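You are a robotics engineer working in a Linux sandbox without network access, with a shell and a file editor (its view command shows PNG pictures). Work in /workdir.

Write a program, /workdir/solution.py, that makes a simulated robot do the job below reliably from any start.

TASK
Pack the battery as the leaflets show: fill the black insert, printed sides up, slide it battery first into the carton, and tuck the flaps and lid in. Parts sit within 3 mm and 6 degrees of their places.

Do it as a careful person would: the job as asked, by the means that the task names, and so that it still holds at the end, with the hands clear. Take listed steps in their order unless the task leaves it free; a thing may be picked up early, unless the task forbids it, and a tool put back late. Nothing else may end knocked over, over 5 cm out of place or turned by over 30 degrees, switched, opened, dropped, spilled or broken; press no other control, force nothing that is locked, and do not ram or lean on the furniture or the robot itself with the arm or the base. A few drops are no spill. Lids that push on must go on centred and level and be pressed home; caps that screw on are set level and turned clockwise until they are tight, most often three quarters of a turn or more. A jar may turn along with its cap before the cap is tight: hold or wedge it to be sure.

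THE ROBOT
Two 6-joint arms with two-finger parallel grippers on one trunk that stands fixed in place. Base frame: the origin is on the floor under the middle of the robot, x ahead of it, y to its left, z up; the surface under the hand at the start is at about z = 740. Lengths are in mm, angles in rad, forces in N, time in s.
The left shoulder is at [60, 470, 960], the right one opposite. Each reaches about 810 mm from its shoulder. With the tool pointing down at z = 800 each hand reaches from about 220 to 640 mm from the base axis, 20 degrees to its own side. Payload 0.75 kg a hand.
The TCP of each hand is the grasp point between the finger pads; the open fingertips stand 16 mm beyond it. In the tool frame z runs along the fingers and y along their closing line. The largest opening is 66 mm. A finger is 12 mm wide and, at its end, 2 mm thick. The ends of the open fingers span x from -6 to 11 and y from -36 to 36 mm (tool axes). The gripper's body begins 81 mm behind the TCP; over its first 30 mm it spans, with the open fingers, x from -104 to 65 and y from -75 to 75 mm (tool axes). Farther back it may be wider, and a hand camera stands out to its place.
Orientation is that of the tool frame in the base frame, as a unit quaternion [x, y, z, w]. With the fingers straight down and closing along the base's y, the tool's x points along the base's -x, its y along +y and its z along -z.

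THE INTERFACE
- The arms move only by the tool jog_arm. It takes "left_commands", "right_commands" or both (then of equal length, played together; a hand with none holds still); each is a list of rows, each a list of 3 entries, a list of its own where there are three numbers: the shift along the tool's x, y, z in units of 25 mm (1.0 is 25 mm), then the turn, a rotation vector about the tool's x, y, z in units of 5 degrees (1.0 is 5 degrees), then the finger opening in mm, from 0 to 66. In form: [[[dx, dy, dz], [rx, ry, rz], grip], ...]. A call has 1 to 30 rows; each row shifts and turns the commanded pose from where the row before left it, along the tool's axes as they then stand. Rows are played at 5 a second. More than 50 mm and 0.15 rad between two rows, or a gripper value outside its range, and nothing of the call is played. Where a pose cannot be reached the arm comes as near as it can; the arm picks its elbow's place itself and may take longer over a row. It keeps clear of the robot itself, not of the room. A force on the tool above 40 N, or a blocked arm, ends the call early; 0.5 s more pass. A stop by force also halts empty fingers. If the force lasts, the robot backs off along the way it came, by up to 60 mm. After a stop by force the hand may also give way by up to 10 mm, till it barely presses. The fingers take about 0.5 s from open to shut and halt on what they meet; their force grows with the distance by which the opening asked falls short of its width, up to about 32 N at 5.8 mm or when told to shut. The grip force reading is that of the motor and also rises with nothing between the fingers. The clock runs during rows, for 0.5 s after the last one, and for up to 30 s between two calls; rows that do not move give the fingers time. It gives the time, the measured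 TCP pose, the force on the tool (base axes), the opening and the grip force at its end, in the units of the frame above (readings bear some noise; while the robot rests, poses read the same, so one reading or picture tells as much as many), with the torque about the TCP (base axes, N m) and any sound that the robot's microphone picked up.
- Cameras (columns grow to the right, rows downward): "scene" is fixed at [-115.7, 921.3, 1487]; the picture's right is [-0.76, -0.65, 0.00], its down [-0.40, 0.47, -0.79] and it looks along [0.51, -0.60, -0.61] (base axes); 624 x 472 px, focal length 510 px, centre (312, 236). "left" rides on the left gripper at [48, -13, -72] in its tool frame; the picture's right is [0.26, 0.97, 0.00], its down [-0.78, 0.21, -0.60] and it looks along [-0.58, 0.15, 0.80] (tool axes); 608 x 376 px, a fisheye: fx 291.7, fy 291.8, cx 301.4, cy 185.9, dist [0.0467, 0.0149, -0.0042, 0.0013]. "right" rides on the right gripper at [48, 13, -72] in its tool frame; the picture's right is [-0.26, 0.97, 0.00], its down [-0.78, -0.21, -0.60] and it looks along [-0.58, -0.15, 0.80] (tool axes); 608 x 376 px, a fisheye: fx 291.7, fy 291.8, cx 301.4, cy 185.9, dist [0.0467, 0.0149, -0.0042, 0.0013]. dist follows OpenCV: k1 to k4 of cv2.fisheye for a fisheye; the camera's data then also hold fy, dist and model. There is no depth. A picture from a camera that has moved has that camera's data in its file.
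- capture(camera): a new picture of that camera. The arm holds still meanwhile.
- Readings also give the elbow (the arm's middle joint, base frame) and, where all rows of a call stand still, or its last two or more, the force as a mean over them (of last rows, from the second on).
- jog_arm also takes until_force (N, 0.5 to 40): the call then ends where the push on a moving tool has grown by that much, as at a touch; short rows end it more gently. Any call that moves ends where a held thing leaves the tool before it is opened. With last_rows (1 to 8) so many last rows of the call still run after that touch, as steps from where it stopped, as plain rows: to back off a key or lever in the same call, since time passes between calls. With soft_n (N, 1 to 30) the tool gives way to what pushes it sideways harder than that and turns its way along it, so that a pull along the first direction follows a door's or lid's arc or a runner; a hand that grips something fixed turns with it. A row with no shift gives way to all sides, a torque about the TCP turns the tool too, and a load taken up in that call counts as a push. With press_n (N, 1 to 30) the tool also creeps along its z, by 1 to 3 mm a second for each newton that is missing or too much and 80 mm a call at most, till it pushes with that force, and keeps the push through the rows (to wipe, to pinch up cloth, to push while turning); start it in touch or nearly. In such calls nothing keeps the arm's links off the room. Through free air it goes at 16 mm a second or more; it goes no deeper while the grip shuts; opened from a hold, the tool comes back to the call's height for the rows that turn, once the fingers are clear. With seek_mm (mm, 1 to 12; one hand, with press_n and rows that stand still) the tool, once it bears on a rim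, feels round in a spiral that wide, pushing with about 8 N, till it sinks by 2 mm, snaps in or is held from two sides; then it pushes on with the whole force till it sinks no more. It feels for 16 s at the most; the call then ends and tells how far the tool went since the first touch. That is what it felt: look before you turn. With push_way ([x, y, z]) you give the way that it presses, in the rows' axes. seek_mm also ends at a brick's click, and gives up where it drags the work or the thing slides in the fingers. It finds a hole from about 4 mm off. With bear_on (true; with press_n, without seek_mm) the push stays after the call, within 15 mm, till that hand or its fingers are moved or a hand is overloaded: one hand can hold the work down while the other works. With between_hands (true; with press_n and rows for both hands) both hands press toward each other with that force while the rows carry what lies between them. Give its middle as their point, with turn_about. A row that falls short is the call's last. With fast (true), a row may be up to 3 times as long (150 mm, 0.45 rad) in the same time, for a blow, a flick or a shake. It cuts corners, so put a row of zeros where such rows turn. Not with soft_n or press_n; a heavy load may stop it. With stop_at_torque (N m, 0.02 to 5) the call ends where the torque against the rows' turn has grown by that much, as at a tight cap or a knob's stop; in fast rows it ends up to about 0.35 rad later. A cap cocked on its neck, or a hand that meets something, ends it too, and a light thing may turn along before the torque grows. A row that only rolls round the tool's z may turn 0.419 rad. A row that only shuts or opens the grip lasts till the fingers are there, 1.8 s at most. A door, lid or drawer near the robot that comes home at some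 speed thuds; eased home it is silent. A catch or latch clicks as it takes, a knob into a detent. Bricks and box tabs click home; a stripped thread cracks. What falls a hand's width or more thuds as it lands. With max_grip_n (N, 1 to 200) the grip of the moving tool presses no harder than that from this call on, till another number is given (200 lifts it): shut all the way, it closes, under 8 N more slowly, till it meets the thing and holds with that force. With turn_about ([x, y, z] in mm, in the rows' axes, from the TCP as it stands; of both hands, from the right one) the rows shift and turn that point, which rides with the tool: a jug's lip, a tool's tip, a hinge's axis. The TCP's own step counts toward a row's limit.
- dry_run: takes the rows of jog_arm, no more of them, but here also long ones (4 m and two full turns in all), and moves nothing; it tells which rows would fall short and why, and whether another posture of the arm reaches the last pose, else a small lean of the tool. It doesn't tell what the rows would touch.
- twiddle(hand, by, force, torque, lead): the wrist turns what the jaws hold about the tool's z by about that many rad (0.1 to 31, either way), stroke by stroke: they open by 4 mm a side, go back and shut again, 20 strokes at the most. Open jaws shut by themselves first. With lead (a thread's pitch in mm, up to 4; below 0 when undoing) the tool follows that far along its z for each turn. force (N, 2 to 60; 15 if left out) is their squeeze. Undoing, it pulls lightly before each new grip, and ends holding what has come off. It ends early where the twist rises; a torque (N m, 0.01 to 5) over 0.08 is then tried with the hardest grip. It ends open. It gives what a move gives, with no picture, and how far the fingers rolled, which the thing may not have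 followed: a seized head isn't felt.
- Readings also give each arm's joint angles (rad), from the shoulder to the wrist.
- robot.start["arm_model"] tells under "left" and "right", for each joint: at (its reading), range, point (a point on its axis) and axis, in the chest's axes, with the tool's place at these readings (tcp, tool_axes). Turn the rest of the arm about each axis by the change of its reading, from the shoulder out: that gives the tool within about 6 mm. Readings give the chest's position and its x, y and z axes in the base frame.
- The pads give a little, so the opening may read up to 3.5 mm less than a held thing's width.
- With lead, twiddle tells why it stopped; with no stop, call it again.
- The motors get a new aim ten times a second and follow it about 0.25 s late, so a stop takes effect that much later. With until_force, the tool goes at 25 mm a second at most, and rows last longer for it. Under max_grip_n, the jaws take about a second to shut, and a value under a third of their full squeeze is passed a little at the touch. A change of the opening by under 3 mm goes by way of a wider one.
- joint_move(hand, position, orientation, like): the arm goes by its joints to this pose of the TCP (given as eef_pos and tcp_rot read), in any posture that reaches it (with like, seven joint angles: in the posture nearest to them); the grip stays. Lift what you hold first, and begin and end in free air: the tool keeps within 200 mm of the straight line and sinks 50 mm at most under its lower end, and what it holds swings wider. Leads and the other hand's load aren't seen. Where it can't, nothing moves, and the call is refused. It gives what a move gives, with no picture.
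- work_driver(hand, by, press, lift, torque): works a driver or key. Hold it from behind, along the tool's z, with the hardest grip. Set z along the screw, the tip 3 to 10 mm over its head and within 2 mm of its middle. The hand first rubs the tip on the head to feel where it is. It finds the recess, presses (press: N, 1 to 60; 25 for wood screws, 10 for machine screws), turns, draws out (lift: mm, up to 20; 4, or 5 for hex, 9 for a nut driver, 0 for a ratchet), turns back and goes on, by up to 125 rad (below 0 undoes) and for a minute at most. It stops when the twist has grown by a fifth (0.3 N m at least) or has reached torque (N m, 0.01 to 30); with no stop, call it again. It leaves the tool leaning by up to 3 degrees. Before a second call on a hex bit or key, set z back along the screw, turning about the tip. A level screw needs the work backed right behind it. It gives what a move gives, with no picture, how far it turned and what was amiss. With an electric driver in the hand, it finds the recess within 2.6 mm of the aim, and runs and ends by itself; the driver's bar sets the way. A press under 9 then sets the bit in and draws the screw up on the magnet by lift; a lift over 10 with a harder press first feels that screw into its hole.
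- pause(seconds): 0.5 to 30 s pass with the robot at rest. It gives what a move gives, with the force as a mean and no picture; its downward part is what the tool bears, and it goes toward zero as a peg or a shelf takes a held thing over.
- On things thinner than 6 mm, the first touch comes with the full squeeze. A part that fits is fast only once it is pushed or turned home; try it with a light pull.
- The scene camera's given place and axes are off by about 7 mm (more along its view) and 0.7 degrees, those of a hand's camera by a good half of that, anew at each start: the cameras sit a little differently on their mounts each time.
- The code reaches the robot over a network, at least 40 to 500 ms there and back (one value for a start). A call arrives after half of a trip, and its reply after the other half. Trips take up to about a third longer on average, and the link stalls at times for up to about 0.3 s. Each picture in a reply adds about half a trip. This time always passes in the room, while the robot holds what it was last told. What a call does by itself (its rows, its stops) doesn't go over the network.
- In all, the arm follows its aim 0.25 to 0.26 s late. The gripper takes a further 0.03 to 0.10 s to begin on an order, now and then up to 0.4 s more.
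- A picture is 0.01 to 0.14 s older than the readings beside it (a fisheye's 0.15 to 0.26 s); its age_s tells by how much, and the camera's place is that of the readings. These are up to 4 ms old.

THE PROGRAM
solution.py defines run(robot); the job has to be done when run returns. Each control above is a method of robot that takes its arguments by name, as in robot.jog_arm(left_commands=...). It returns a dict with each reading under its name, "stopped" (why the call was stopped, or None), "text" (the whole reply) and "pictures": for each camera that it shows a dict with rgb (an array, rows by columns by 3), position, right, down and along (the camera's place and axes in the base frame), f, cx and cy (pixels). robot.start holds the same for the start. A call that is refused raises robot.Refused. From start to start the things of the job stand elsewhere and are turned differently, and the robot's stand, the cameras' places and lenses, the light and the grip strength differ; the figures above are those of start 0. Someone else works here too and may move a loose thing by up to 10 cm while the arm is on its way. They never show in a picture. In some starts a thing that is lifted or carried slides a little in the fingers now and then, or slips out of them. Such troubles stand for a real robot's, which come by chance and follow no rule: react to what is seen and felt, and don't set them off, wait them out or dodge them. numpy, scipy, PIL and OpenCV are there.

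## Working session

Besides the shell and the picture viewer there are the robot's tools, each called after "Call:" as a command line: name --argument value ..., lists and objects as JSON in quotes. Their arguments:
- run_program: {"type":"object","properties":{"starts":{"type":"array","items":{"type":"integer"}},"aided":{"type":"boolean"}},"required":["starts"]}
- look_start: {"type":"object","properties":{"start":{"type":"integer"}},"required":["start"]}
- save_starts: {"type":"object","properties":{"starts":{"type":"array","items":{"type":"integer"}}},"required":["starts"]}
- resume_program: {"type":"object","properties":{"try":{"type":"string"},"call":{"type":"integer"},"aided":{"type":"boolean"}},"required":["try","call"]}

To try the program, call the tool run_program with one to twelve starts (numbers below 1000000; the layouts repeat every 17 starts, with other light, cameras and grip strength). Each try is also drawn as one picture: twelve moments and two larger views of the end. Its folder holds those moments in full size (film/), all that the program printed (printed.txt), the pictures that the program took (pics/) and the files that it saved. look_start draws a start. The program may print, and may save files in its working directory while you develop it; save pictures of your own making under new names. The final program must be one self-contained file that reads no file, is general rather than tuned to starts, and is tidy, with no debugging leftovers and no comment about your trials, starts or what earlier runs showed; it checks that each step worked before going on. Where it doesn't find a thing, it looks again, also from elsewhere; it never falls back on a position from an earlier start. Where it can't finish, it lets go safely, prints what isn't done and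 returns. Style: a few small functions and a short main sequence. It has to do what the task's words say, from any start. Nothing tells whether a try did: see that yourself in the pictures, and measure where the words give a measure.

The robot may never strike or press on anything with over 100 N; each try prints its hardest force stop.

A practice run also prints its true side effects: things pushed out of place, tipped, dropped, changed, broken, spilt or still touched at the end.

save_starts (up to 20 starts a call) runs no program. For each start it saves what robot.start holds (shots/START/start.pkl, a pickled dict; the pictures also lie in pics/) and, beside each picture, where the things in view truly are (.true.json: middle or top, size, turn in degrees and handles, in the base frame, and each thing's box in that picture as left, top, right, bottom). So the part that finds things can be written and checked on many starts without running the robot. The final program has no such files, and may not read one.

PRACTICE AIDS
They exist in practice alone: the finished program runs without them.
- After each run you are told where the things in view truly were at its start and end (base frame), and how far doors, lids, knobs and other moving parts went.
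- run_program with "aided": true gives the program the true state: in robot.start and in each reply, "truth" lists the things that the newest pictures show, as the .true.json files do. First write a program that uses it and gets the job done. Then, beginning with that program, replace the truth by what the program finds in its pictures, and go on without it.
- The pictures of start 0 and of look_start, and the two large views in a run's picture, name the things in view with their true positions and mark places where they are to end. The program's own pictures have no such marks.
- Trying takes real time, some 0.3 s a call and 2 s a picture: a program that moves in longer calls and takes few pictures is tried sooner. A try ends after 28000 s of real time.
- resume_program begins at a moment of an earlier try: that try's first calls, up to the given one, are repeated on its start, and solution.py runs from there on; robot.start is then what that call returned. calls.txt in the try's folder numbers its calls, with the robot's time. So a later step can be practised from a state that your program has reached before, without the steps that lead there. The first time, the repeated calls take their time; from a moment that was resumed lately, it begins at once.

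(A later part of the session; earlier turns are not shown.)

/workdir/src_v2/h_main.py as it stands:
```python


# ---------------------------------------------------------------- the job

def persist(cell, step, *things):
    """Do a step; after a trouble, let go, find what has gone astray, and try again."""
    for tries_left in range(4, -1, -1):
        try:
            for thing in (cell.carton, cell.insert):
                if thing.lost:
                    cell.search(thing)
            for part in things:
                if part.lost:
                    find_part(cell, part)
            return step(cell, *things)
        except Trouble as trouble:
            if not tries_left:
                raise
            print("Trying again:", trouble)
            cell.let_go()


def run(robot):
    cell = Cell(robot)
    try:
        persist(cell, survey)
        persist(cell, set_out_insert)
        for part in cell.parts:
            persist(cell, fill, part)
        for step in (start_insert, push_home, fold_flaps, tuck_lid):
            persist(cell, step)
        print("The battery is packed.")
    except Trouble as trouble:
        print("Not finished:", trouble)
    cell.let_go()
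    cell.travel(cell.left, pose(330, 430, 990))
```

```bash
cd /workdir && cat src/e_grips.py src/f_cell.py
```

```text
# ---------------------------------------------------------------- choosing an arm and a grip

TABLE, PEDESTALS, FIXTURE = 740, 760.5, 770.5       # the heights at which things lie
PLATFORM = 188, 844                                 # the front and top of the robot's own stand, with a margin
LEAFLETS = 72, .36                                  # how near behind the rest's middle they may stand, and their slope
HAND = np.array([(x, y * side, z) for side in (1, -1) for x, y, z in (
    (-21, 75, 81), (28, 75, 81), (-65, 30, 70), (-45, 30, 70), (60, 25, 97), (118, 25, 111), (-21, 65, 41))])
FINGERTIP = np.vstack([[(-4.8, 0, -.5), (4.8, 0, .3), (-4.8, 3, -.7)], np.linspace((-4.8, 1.6, -.7), (-8.2, 8.8, 16.5), 12),
                       np.linspace((4.8, 3, .3), (10.6, 3.2, 16.5), 4)])
AT_EASE = 15                                        # the most that easy reach counts for
Grip = namedtuple("Grip", "hand awkwardness width opening force")


def grips(middle, pitches, shifts, width, openings, force, awkwardness=0):
    """Grips across the y of a pose, with the hand turned round, set off along the thing, leaning or less open."""
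    return [Grip(middle @ pose(yaw=turn) @ pose(shift, 0, 4.8 * abs(np.sin(np.radians(pitch))), pitch=pitch),
                 awkwardness + abs(pitch - 6) * (.25 if pitch >= 0 else .4) + .2 * abs(shift) + (shift < 0) + 3 * (opening < openings[0]),
                 width, opening, force) for turn in (0, 180) for shift in shifts for pitch in pitches for opening in openings]


LEANS = (-20, -10, 0, 10, 20, 27, 33, 38)
GRIPS = {STRIP: grips(pose(z=-1.2), LEANS, (0, 12, -12), 26, (40, 32), 10) + grips(pose(z=-1.2, yaw=90), LEANS, (0,), 48, (62, 54), 10, 22),
         BOOKLET: grips(pose(z=-1, yaw=90), LEANS, (0, 12, 24, -24), 56, (66, 61), 10),
         BATTERY: grips(pose(z=-.5), LEANS[1:5], (0, 20, -20), 37, (51, 43), 15),
         INSERT: grips(pose(12.3, 0, 9.2, yaw=90), LEANS[:5], (0, 10, -10), 16.6, (26,), 200)}
FULL_GRIPS = grips(pose(12.3, 0, 9.2, yaw=90), (0, 5, 10), (0,), 16.6, (26,), 200)
TAIL_GRIPS = grips(pose(86.5, 0, 9.2, yaw=90), (0, 5, 10, 20), (0,), 14.1, (24,), 200)
RUBS = grips(pose(yaw=90), (0, 10, 20), (0,), 0, (0,), 0) + grips(pose(), (0, 10, 20), (0,), 0, (0,), 0)
CONTENTS = [(STRIP, pose(10, 30, 20.5), pose(50, 17.5, 4.2)), (STRIP, pose(10, -30, 20.5), pose(50, -17.5, 4.2)),
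            (BOOKLET, pose(100, 0, 20.5), pose(50, 0, 7.2)), (BATTERY, pose(-90, 0, 20.5), pose(-40.2, 0, 7.1))]


def fingertips(width, opening):
    """The points that the fingertips pass between two widths."""
    return np.vstack([(FINGERTIP + [0, gap / 2, 0]) * [1, side, 1] for gap in np.linspace(width, opening, 4) for side in (1, -1)])


def ease(arm, hand, rest):
    """How well an arm reaches a pose and the air over it; at -inf it doesn't."""
    x, _, z = apply(hand, HAND).T
    behind = apply(inv(rest.pose) @ hand, HAND)[:, 1]
    room = np.min([np.maximum(x - PLATFORM[0], z - PLATFORM[1]), z - PEDESTALS - 8,
                   LEAFLETS[0] + LEAFLETS[1] * (z - TABLE) - behind + 5])
    slack = arm.slack(hand, up(hand, 35)) if room > 0 else 0
    return min(100 * slack, 8 + room, AT_EASE) if slack > .015 else -np.inf


def apart(a, b, gap):
    """Whether the outlines of two things leave a gap."""
    def box(thing):
        return thing.pose[:2, 3].tolist(), (thing.shape.size[:2] + float(gap)).tolist(), heading(thing.pose)
    return cv2.rotatedRectangleIntersection(box(a), box(b))[0] == cv2.INTERSECT_NONE


# ---------------------------------------------------------------- finding, picking and placing

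LOOKOUTS = (390, 430), (480, 220), (320, 200), (300, -30), (450, 0), (300, 400), (470, 480), (380, 110)
VANTAGES = [pose(x, y, 940, pitch=32, yaw=90) for x in range(260, 560, 20) for y in range(-100, 560, 20)]
IN_HAND = np.diag([2.5, .4, 1.2, 1, 3, .5]) ** 2
IN_POCKET = np.diag([3, 3, .05, 3, 3, 3]) ** 2
SEATED = 2.4, 2.4, 3, 3, 3, 5


class Cell:
    """The two arms and what is known of the things around them."""

    def __init__(self, robot):
        self.robot = robot
        self.left, self.right = Arm(robot, "left"), Arm(robot, "right")
        self.belief = Belief([self.left, self.right])
        self.carton = Thing(CARTON, pose(390, 430, FIXTURE))
        self.insert = Thing(INSERT, pose(300, 80, TABLE))
        self.rest = Thing(REST, pose(470, 100, TABLE))
        self.parts = []
        self.right.jump(pose(330, -430, 990))
        self.left.jump(pose(390, 430, 960, pitch=32, yaw=90))

    def look(self, arm):
        """Take a picture; open, empty fingers in it also tell where the camera sits on the hand."""
        view = View(arm, self.robot.capture(camera=arm.side)["pictures"][arm.side])
        unsure = arm.camera_doubt[2, 2] ** .5
        if arm.load is None and arm.width > 30 and unsure > .12:
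            twist, known = view.descend(inv(arm.camera), finger_edges(arm.width), arm.camera_doubt, 2 + 6 * unsure, np.zeros(6))
            if view.agreement(inv(arm.camera) @ motion(twist), finger_edges(arm.width)) > .7:
                arm.camera, arm.camera_doubt = inv(motion(twist)) @ arm.camera, inv(inv(arm.camera_doubt) + known)
        for hull in finger_hulls(arm.width):
            view.hide(inv(arm.camera), hull)
        self.belief.age(arm)
        return view

    def place(self, part):
        return self.insert.pose @ part.seat if part.seated else part.pose

    def on_insert(self, place, margin=0):
        return INSERT.top((inv(self.insert.pose) @ place)[None, :3, 3], margin)[0] > 0

    def clearance(self, points, *but):
        """How high points stand over the table and over the things on it."""
        gaps = [points[:, 2] - TABLE]
        for thing in (self.rest, self.insert, *self.parts):
            if thing in self.belief.members and not thing.lost and thing not in but:
                local = apply(inv(self.place(thing)), points)
                gaps.append(local[:, 2] - thing.shape.top(local))
        return np.min(gaps, axis=0)

    def edges(self, thing, place, marks=False):
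        """The edges, or only the marks, that a thing shows at a place."""
        edges = thing.shape.marks if marks else thing.shape.on_black if self.on_insert(place) else thing.shape.edges
        if thing is not self.insert:
            return edges
        return edges[CARTON.top(apply(inv(self.carton.pose) @ place, edges[:, :3])) < 0]

    def track(self, view, thing, reach=5, start=np.zeros(6)):
        """Correct a thing's pose from a picture; tells whether the thing shows near where it was."""
        T, edges = inv(view.pose) @ thing.pose, self.edges(thing, thing.pose)
        fit, twist, known = view.align(T, edges, thing.doubt + self.belief.spread(view.arm, thing.pose), reach, 45, start)
        return fit > .55 and self.belief.take_in(view, thing, twist, known, view.agreement(T @ motion(twist), edges, 65) > .8)

    def detect(self, view, thing):
        """Where a thing may lie in a picture, best first: how well it fits, how much of it shows, and its pose."""
        found, shape = [], thing.shape
        for place in [thing.pose] + view.candidates(shape, np.r_[view.pose[:2, 3], thing.pose[2, 3]], 170 + shape.size.max() / 2):
            T = inv(view.pose) @ place
            if len(self.edges(thing, place, True)):
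                fit, twist, _ = view.align(T, self.edges(thing, place), thing.doubt + self.belief.spread(view.arm, place),
                                           shape.size.max() / 14, 45)
                found.append(((fit + view.agreement(T @ motion(twist), self.edges(thing, place, True), 20)) / 2,
                              view.share(T @ motion(twist), shape), place @ motion(twist * (thing.doubt.diagonal() > 1))))
        return sorted(found, key=lambda entry: -entry[0])

    def adopt(self, view, thing, place):
        """Take a thing to be at a new place; a stray one that nearly lies flat on something is taken to do so."""
        flat = pose(*place[:3, 3], yaw=heading(place))
        gaps = self.clearance(apply(flat, grid(2, 1 / 5).reshape(-1, 3) * thing.shape.size), thing, *self.parts)
        if thing.lost and place[2, 2] > .998 and abs(gaps.min()) < 4 and gaps[12] < gaps.min() + 1:
            place, thing.doubt = up(flat, -gaps.min()), LEVEL
        thing.pose = place
        self.belief.forget(thing, thing.doubt)
        return self.track(view, thing, 12) and self.track(view, thing)

    def spot(self, view, thing, reach=8):
        """Track a thing, if need be from where a search of the picture finds it nearby."""
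        if self.track(view, thing, reach):
            return True
        if view.share(inv(view.pose) @ thing.pose, thing.shape) > .3:
            for fit, _, place in self.detect(view, thing):
                off = between(thing.pose, place)
                if fit > .83 and norm(off[:3]) < 45 and norm(off[3:]) < 20 and self.track(view, thing, 8, off):
                    return self.track(view, thing)
        return False

    def sight(self, view, thing, reach=8):
        """Correct the pose of a thing that must be in view, near where it was."""
        if not self.spot(view, thing, reach):
            thing.lose()
            raise Trouble("the %s is not where it was" % thing.shape.name)

    def search(self, thing, wanted=lambda place: True):
        """Look for a thing from above: where it was, where something like it shows, and all over; gives the last view."""
        arm, shape, was = self.left, thing.shape, thing.pose
        hints = [was] + [pose(x, y, was[2, 3], yaw=90) for x, y in sorted(LOOKOUTS, key=lambda spot: norm(spot - was[:2, 3]))]
        spots = [spot for spot in VANTAGES if arm.slack(spot) > .1]
        for turn in range(14):
            view = self.look(arm)
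            for other in (self.carton, self.insert, self.rest):
                if other is not thing and other in self.belief.members and not other.lost:
                    self.spot(view, other, 10)
            found = [entry for entry in self.detect(view, thing) if entry[0] > .73 and wanted(entry[2])]
            for fit, share, place in sorted(found, key=lambda entry: norm((entry[2] - was)[:3, 3]) / 300 - entry[0]):
                if fit > .84 - .006 * turn and share > .8 and self.adopt(view, thing, place):
                    thing.lost = False
                    return view
                if turn % 3 != 2:
                    hints.insert(0, place)
                    break
            hint = hints.pop(0) if hints else was
            best = max(spots, key=lambda spot: view.share(inv(spot @ arm.camera) @ hint, shape, 20) - norm((spot - hint)[:3, 3]) / 500)
            spots = [spot for spot in spots if norm((spot - best)[:3, 3]) > 30]
            self.travel(arm, best)
        raise Trouble("the %s was not found" % shape.name)

    def calibrate(self, arm):
        """Let an arm that has seen nothing yet look at the insert from two places."""
        spots = [pose(*self.insert.pose[:3, 3] + [0, -30, height], pitch=pitch, yaw=yaw)
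                 for height, pitch, yaw in ((180, 32, -90), (110, 20, -50), (110, 32, -90), (140, 38, -110))]
        for spot in [spot for spot in spots if arm.slack(spot) > .05][:2]:
            self.travel(arm, spot)
            self.sight(self.look(arm), self.insert, 10)
        arm.calibrated = True

    def travel(self, arm, target, height=800):
        """Go to a pose through free air; the other arm makes room, and the hand turns where nothing is near."""
        other = self.right if arm is self.left else self.left
        if other.pose[2, 3] < 980:
            other.move(up(other.pose, max(0, 830 - other.pose[2, 3])), pose(330, 430 * SIDE[other.side], 990))
        start, turns = arm.pose, abs(arm.solve(target)[5] - arm.q[5]) > .6
        if arm.load:
            start[0, 3] += max(0, PLATFORM[0] + 4 - apply(start @ arm.hold, arm.load.shape.corners)[:, 0].min())
        way = [up(T, max(0, (810 if turns else height) - T[2, 3])) for T in (start, target)]
        if turns:
            lane = [pose(np.clip(T[0, 3], 325, max(325, self.rest.pose[0, 3] - 45)) - T[0, 3]) @ T for T in way]
            way[1:1] = [T for T in lane if arm.slack(T) > 0]
        arm.move(start, *way, target, step=4 if arm.load is self.insert and self.parts[0].seated else 25)

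    def choose(self, thing, ways, *goals):
        """The merit of the best way to take a thing and hold it at its goals, the arm, and the grip."""
        best = -np.inf, None, None
        for way in sorted(ways, key=lambda way: way.awkwardness):
            if AT_EASE - way.awkwardness > best[0]:
                grip = self.fit_in(thing, way)
                for arm, cost in ((self.left, grip.awkwardness), (self.right, grip.awkwardness + 4)):
                    merit = min(ease(arm, place @ grip.hand, self.rest) for place in (self.place(thing), *goals)) - cost
                    best = max(best, (merit, arm, grip), key=lambda option: option[0])
        return best

    def reach(self, thing, ways, *goals):
        """The best arm, ready for work, and its grip."""
        merit, arm, grip = self.choose(thing, ways, *goals)
        if merit == -np.inf:
            raise Trouble("the %s is out of reach" % thing.shape.name)
        if not arm.calibrated:
            self.calibrate(arm)
        return arm, grip

    def fit_in(self, thing, grip):
        """A grip raised till the fingertips just bear on what is there; that and earlier tries count against it."""
        tips = apply(grip.hand, fingertips(grip.width + 3, grip.opening))
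        raised = max(0, -1.2 - self.clearance(apply(self.place(thing), tips)).min())
        misses = grip.force > 0 and tips[:, 2].min() + raised > thing.shape.size[2] - 2.2
        tries = sum(norm(between(grip.hand, hand)) < 14 for hand in thing.grips_tried)
        return grip._replace(hand=up(grip.hand, raised), awkwardness=np.inf if misses else grip.awkwardness + 6 * raised + 4 * tries)

    def grasp(self, thing, ways, goal):
        """Grip a thing so that it can be brought to its goal; gives the arm."""
        for height in (70, 25) if thing.doubt is LEVEL else (70, 60, 25):
            if height > 50:
                arm, grip = self.reach(thing, ways, goal)
            arm.grip = 66
            self.travel(arm, up(thing.pose @ grip.hand, height), 800 if height > 50 else 0)
            view = self.look(arm)
            if thing.seat is not None and self.on_insert(thing.pose, 30):
                self.track(view, self.insert)
            self.sight(view, thing, height / 6)
        thing.grips_tried.append(grip.hand)
        hand, arm.grip = thing.pose @ self.fit_in(thing, grip).hand, grip.opening
        arm.move(hand @ pose(z=12), hand @ pose(z=4), step=8)
        arm.settle(hand @ pose(z=4), .6)
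        arm.move(hand, step=2, free=False)
        arm.fingers(grip.width - 6, grip.force, rows=6)
        arm.load, arm.hold = thing, inv(arm.pose) @ thing.pose
        arm.hold[1, 3] = inv(grip.hand)[1, 3]
        if thing.doubt is LEVEL:
            thing.home = thing.pose
        return arm

    def pick(self, thing, ways, goal):
        arm = self.grasp(thing, ways, goal)
        arm.move(up(arm.pose, 14), step=8)
        self.check_hold(arm, False)
        return arm

    def check_hold(self, arm, strict=True):
        """See how the hand holds its load; gives the view, with the load left out."""
        view, shape = self.look(arm), arm.load.shape
        if abs(arm.width - arm.grip - 4.5) > 3.5:
            raise Trouble("the %s is not held" % shape.name)
        slopes = np.array([between(arm.hold, motion(step) @ arm.hold) * 100 for step in np.eye(6) / 100]).T
        edges = self.edges(arm.load, arm.pose @ arm.hold) if shape is INSERT else shape.on_black
        fit, twist, _ = view.align(inv(arm.camera) @ arm.hold, edges, slopes @ IN_HAND @ slopes.T, 5, 36)
        if fit > .65:
            arm.hold = arm.hold @ motion(twist)
        elif strict:
            raise Trouble("the %s has turned in the fingers" % shape.name)
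        view.hide(inv(arm.camera) @ arm.hold, shape.corners)
        return view

    def release_pose(self, arm, place):
        """The hand's pose for letting go of its load at a place, with the fingertips clear of what is there."""
        hand, but = place @ inv(arm.hold), self.parts if arm.load is self.insert else []
        return up(hand, max(.3, 1 - self.clearance(apply(hand, fingertips(arm.width, arm.width + 5)), arm.load, *but).min()))

    def release(self, arm, place):
        arm.fingers(arm.width + 5)
        arm.load.pose, arm.load.doubt = place, LEVEL
        self.belief.forget(arm.load, LEVEL)
        arm.load = None
        arm.move(up(arm.pose, 25), step=8)
        arm.fingers(66)

    def put_down(self, arm, place):
        """Set the load down at a free place."""
        self.travel(arm, up(place, 10) @ inv(arm.hold), 790)
        self.check_hold(arm, False)
        arm.move(self.release_pose(arm, place), step=4, free=False)
        self.release(arm, place)

    def rub(self, part, shifts, press):
        """Bear on a part with both fingertips, `press` mm too low, and take it through shifts of the base frame."""
        arm, grip = self.reach(part, RUBS)
        arm.grip = 66
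        self.travel(arm, up(self.place(part) @ grip.hand, 35))
        self.sight(self.look(arm), self.insert if part.seated else part)
        hand, arm.grip = self.place(part) @ grip.hand, grip.opening
        arm.move(up(hand, 5), step=8)
        arm.move(up(hand, -press), *[up(shift @ hand, -press) for shift in shifts], step=4, free=False)
        arm.move(up(arm.pose, 35), step=8)
        arm.fingers(66)

    def let_go(self):
        """Put back what a hand still holds, note where a fallen thing may lie, and draw the hands back."""
        for arm in (self.left, self.right):
            thing = arm.load
            inside = thing and depth(self.carton, arm.pose @ arm.hold) > 0
            if thing and not inside and arm.holds():
                with suppress(Trouble):
                    self.put_down(arm, thing.home)
            if arm.load:
                place, arm.load = arm.pose @ arm.hold, None
                thing.pose = place if inside else pose(*place[:2, 3], TABLE + 8, yaw=heading(place))
                arm.fingers(arm.width + 5)
            if thing:
                thing.lose()
            if arm.pose[2, 3] < 870:
                with suppress(Trouble):
                    arm.move(arm.pose @ pose(z=20), free=False)
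                arm.jump(up(arm.pose, 880 - arm.pose[2, 3]))
                arm.fingers(66)
```

```bash
cd /workdir && cat src/g_job.py src/h_main.py
```

```text
# ---------------------------------------------------------------- filling the insert

def survey(cell):
    """Find the carton, the insert, the parts rest and the parts on it."""
    cell.search(cell.carton)
    cell.search(cell.insert)
    cell.search(cell.rest, lambda place: heading(place) < 0)
    cell.parts = [Thing(shape, cell.rest.pose @ stand, seat) for shape, stand, seat in CONTENTS]
    for part in cell.parts:
        find_part(cell, part)


def find_part(cell, part):
    twins = [other for other in cell.parts if other is not part and other.shape is part.shape and not other.lost]
    view = cell.search(part, lambda place: all(norm((place - cell.place(twin))[:2, 3]) > 7 for twin in twins))
    part.seated = cell.on_insert(part.pose) and lies_in_pocket(cell, view, part)


def lies_in_pocket(cell, view, part):
    cell.track(view, cell.insert)
    fit, twist, _ = view.align(inv(view.pose) @ cell.insert.pose @ part.seat, part.shape.on_black, IN_POCKET, 5, 36)
    return fit > .7 and (abs(twist) < SEATED).all()


def find_strays(cell):
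    """Find what has fallen or been moved; a booklet that may cover a stray strip pack goes back on the rest."""
    *strips, booklet, battery = cell.parts
    if cell.insert.lost:
        cell.search(cell.insert)
        for part in cell.parts:
            if part.seated and depth(cell.carton, cell.insert.pose) < 0:
                part.pose = cell.place(part)
                part.lose()
    for part in (battery, booklet):
        if part.lost:
            find_part(cell, part)
    if booklet.seated:
        return
    if cell.on_insert(booklet.pose, 20) and not all(strip.seated for strip in strips):
        stand = cell.rest.pose @ CONTENTS[2][1]
        cell.put_down(cell.pick(booklet, GRIPS[BOOKLET], stand), stand)
    for strip in strips:
        if strip.lost:
            find_part(cell, strip)


def merit(cell, parts, thing, place):
    """How well parts could be put into their pockets, and the insert into the carton, if a thing lay at a place."""
    was, thing.pose = thing.pose, place
    merits = [cell.choose(part, GRIPS[part.shape], cell.insert.pose @ part.seat)[0] for part in parts]
    merits.append(cell.choose(cell.insert, FULL_GRIPS, entry(cell.carton, 0), entry(cell.carton, 90))[0])
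    thing.pose = was
    return np.maximum(merits, -60).sum()


def set_out_insert(cell, parts):
    """Bring the insert to where it is out of the way of these parts and their pockets are within easy reach, unless it lies well."""
    def handling(place):
        return cell.choose(insert, GRIPS[INSERT], place)[0]

    insert, parts = cell.insert, [part for part in parts if not cell.on_insert(part.pose)]
    places = [cell.rest.pose @ pose(along, -aside) for aside in (190, 150, 120) for along in range(-150, 101, 50)]
    places = [pose(*place[:2, 3], TABLE, yaw=heading(place)) for place in places if apart(Thing(INSERT, place), cell.carton, 80)
              and all(apart(Thing(INSERT, place), part, 5) for part in parts)]
    best = max(places, default=insert.home, key=lambda place: merit(cell, parts, insert, place) + handling(place))
    lies_well = (merit(cell, parts, insert, insert.pose) > merit(cell, parts, insert, best) - 8
                 and abs(heading(insert.pose) + 90) < 30 and insert.doubt is LEVEL)
    if not lies_well and handling(best) > -np.inf:
        arm = cell.pick(insert, GRIPS[INSERT], best)
        cell.put_down(arm, best)
        cell.sight(cell.look(arm), insert)


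def drag_out(cell, part):
    """Drag a part that the fingers can't get round into its pocket, if that is near, or else to where they can."""
    def level(shift):
        return cell.clearance(apply(shift @ part.pose, grid(3, 1 / 6).reshape(-1, 3) * part.shape.size), part).min()

    seat = cell.insert.pose @ part.seat
    if norm((seat - part.pose)[:2, 3]) < 14 and norm(between(seat, part.pose)[3:]) < 30:
        shift = seat @ inv(pose(*part.pose[:3, 3], yaw=heading(part.pose)))
    else:
        shifts = [pose(far * np.cos(turn), far * np.sin(turn)) for far in (8, 16, 28) for turn in np.arange(8) * np.pi / 4]
        shift = max(shifts, key=lambda shift: merit(cell, [part], part, shift @ part.pose) + 20 * min(level(shift), 0))
    cell.rub(part, [shift], 4)
    part.pose = shift @ part.pose
    part.lose()
    raise Trouble("the %s was hemmed in" % part.shape.name)


def fill(cell, part):
    """Put a part into its pocket."""
    def over_pocket(height=0):
        return up(cell.release_pose(arm, insert.pose @ part.seat), height)

    insert = cell.insert
    if cell.choose(part, GRIPS[part.shape], insert.pose @ part.seat)[0] == -np.inf:
        drag_out(cell, part)
    arm = cell.pick(part, GRIPS[part.shape], insert.pose @ part.seat)
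    cell.travel(arm, over_pocket(25) @ pose(-18), 780)
    cell.sight(cell.check_hold(arm), insert)
    arm.move(over_pocket(8))
    cell.track(cell.check_hold(arm), insert)
    if part.shape is BATTERY:
        arm.settle(over_pocket(8))
    arm.move(over_pocket(), step=5)
    arm.settle(over_pocket())
    cell.release(arm, insert.pose @ part.seat)
    part.seated = lies_in_pocket(cell, cell.look(arm), part)
    if not part.seated:
        part.lose()
        raise Trouble("the %s does not lie in its pocket" % part.shape.name)


def rub_in(cell, strips, booklet):
    """Rub the booklet round, so that strip packs that have jumped under it slip back into their pockets."""
    for _ in range(3):
        cell.rub(booklet, [pose(7 * np.cos(turn), 7 * np.sin(turn)) for turn in np.arange(19) * np.pi / 3], 5)
    for strip in strips:
        strip.lost, strip.seated = False, True


# ---------------------------------------------------------------- loading the carton

def mouth(carton):
    """The frame of the carton's mouth: on its lower edge, with y into the carton."""
    return carton.pose @ pose(0, 99, 0, yaw=180)


def entry(carton, deep, lift=2.6):
    """The insert's pose when its battery end is so deep in the carton."""
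    return mouth(carton) @ pose(0, deep - 93.5, lift, yaw=-90)


def depth(carton, place):
    """How deep the battery end of an insert is in the carton's mouth; below zero it is outside."""
    aside, deep, height = apply(inv(mouth(carton)) @ place, [-93.5, 0, 0])
    return deep if abs(aside) < 20 and height > -6 else -99


def fingertip(x, y, z, pitch=20):
    """The pose of the shut hand, its camera toward the carton, with the leading corner of its tip at a point."""
    return pose(x, y, z, pitch=pitch, yaw=-90) @ pose(4.8)


def sight_carton(cell, hand):
    """Look at the carton's mouth from a hand pose in the mouth's frame."""
    cell.travel(cell.left, mouth(cell.carton) @ hand, 805)
    view = cell.look(cell.left)
    cell.sight(view, cell.carton, 12)
    return view


def slide_in(cell, arm, goal):
    """Slide the held insert to a depth; where it catches, draw back and try higher and lower."""
    for higher in (0, 1.5, -1.3, 2.7):
        if higher:
            arm.move(entry(cell.carton, reached - 6, 2.4 + higher) @ inv(arm.hold), step=4, free=False)
        arm.move(entry(cell.carton, goal, 2.4 + higher) @ inv(arm.hold), step=4, free=False)
        reached = depth(cell.carton, arm.pose @ arm.hold)
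        if reached > goal - 7:
            return reached
    if reached < 15:
        arm.move(entry(cell.carton, -25) @ inv(arm.hold), step=4, free=False)
    raise Trouble("the insert catches in the carton's mouth")


def bring_to_mouth(cell):
    """Carry the full insert by its middle rib and line it up before the carton; gives the arm."""
    for hand in (pose(0, 20, 100, pitch=25, yaw=-90), pose(20, 0, 50, pitch=10, yaw=-90)):
        sight_carton(cell, hand)
    arm = cell.pick(cell.insert, FULL_GRIPS, entry(cell.carton, 90))
    cell.travel(arm, entry(cell.carton, -45, 6) @ inv(arm.hold), 785)
    for goal, lift in ((-12, 4), (-3, 2.6), (-3, 2.6)):
        cell.track(cell.check_hold(arm), cell.carton)
        arm.move(entry(cell.carton, goal, lift) @ inv(arm.hold), step=4)
    arm.settle(entry(cell.carton, -3) @ inv(arm.hold), .8)
    return arm


def slide(cell, arm, *goals):
    """Slide the held insert to these depths and let go of it."""
    for goal in goals:
        reached = slide_in(cell, arm, goal)
    arm.move(arm.pose, free=False)
    cell.release(arm, entry(cell.carton, reached, 1))


def take_tail(cell):
    """Grip the half inserted insert by its tail, which may have sunk, and level it; gives the arm."""
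    if cell.insert.doubt is LEVEL:
        cell.belief.forget(cell.insert, TIPPED)
        cell.insert.doubt = TIPPED
    arm = cell.grasp(cell.insert, TAIL_GRIPS, entry(cell.carton, 160))
    arm.move(entry(cell.carton, depth(cell.carton, cell.insert.pose)) @ inv(arm.hold), step=3, free=False)
    cell.track(cell.check_hold(arm, False), cell.carton)
    return arm


def fill_insert(cell):
    """Put in the parts that are not yet in their pockets."""
    *strips, booklet, _ = cell.parts
    loose = [part for part in cell.parts if not part.seated]
    if loose:
        set_out_insert(cell, loose)
    if booklet.seated and strips[0].lost:
        rub_in(cell, strips, booklet)
    for part in loose:
        if not part.seated:
            fill(cell, part)


def load_carton(cell):
    """Do what is still to do till the full insert is so far in that it can't tip the carton."""
    if depth(cell.carton, cell.insert.pose) > 115:
        return
    find_strays(cell)
    if depth(cell.carton, cell.insert.pose) < 0:
        fill_insert(cell)
        slide(cell, bring_to_mouth(cell), 11, 45, 97)
    slide(cell, take_tail(cell), 160)


def push_home(cell):
    """Push the insert in with the shut fingertips. Each stroke starts low and rises, to lift the insert where it catches."""
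    def pusher(y, rise=0):
        return mouth(cell.carton) @ fingertip(0, y, np.interp(y, [-110, -50], [-1, 6]) + rise, np.interp(y, [-110, -15], [15, 35]))

    arm = cell.left
    arm.grip = 0
    cell.travel(arm, pusher(depth(cell.carton, cell.insert.pose) - 210), 810)
    for _ in range(10):
        reached = (inv(mouth(cell.carton)) @ arm.pose @ pose(-4.8))[1, 3]
        if reached > 1.5:
            return arm.move(pusher(-15, 3), pusher(-25, 35))
        arm.move(pusher(reached - 5, 4), pusher(reached - 5), pusher(min(reached + 38, 10), 4), step=6, free=False)
    raise Trouble("the insert does not go all the way in")


# ---------------------------------------------------------------- shutting the carton

def sight_mouth(cell):
    cell.left.grip = 0
    return sight_carton(cell, fingertip(0, -25, 80, 22))


def open_flaps(cell):
    """The sides whose flaps still stand out over the mat."""
    view = sight_mouth(cell)
    beside = np.array([[(side * (54 + out / 4), -out, z) for out in (8, 10, 12) for z in (9, 11, 13)] for side in (1, -1)])
    green = np.median(tones(view.colours(mouth(cell.carton), beside))[..., 1], axis=1)
    return [side for side, tone in zip((1, -1), green) if tone < .9]


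def fold_flaps(cell):
    """Sweep each side flap round into the mouth."""
    arm = cell.left
    arm.grip = 0
    for side in (1, -1):
        sight_carton(cell, fingertip(side * 72, 0, 46, 22))
        at = mouth(cell.carton)
        arm.move(at @ fingertip(side * 72, -8, 8), step=6)
        arm.move(*[at @ fingertip(side * x, y, 8) for x, y in ((58, -9), (50, -8), (44, -5), (43, 0), (43, 3))], step=5, free=False)
        arm.move(at @ fingertip(side * 36, -20, 10), at @ fingertip(side * 30, -20, 35), step=8)
    if open_flaps(cell):
        raise Trouble("a side flap still stands open")


def white_band(cell):
    """From where to where along the carton the white lid and its tongue show from above."""
    view = sight_mouth(cell)
    ys = np.arange(-24, 16, .25)
    points = np.array([[(x, y, 19) for x in range(8, 44, 3)] for y in ys])
    white = np.median(view.colours(mouth(cell.carton), points).min(2), axis=1)
    band = ys[white > .6 * white.max()]
    return band.min(), band.max()


def tuck_lid(cell):
    """Bend the tongue over with one leaning finger, then raise the lid from below and press it shut."""
    arm, finger = cell.left, pose(roll=38) @ pose(0, 29, 0)
    arm.grip = 58
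    sight_carton(cell, pose(0, -40, 35) @ finger)
    at = mouth(cell.carton)
    arm.move(at @ pose(0, -40, -8) @ finger, step=8)
    for stroke in (((-26, -7), (-25, 0), (-23, 7), (-19, 13), (-14, 15), (-11, 13), (-9, 11)),
                   ((-27, 14), (-27, -5)),
                   ((-14, -4), (-13, 1), (-11.5, 5), (-9.5, 7.5), (-7.5, 9), (-5, 10), (7, 10))):
        arm.move(*[at @ pose(0, y, z) @ finger for y, z in stroke], step=4, free=False)
    arm.move(at @ pose(0, -18, 10) @ finger, at @ pose(0, -22, 35) @ finger, step=8)
    outer, inner = white_band(cell)
    if outer < -8 or inner > 2.5:
        raise Trouble("the lid is not tucked in")
# ---------------------------------------------------------------- the job

def persist(cell, step, tries):
    """Do a step; after a trouble, let go and try again."""
    for tries_left in reversed(range(tries)):
        try:
            if cell.carton.lost:
                cell.search(cell.carton)
            return step(cell)
        except (Trouble, cell.robot.Refused) as trouble:
            cell.let_go()
            if not tries_left:
                raise Trouble("%s (%s)" % (step.__name__.replace("_", " "), trouble))
            print("Trying again:", trouble)


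def run(robot):
    cell = Cell(robot)
    try:
        for step, tries in ((survey, 2), (load_carton, 10), (push_home, 3), (fold_flaps, 4), (tuck_lid, 5)):
            persist(cell, step, tries)
        cell.travel(cell.left, pose(330, 430, 990))
        print("The battery is packed.")
    except (Trouble, robot.Refused) as trouble:
        print("Not done:", trouble)
```

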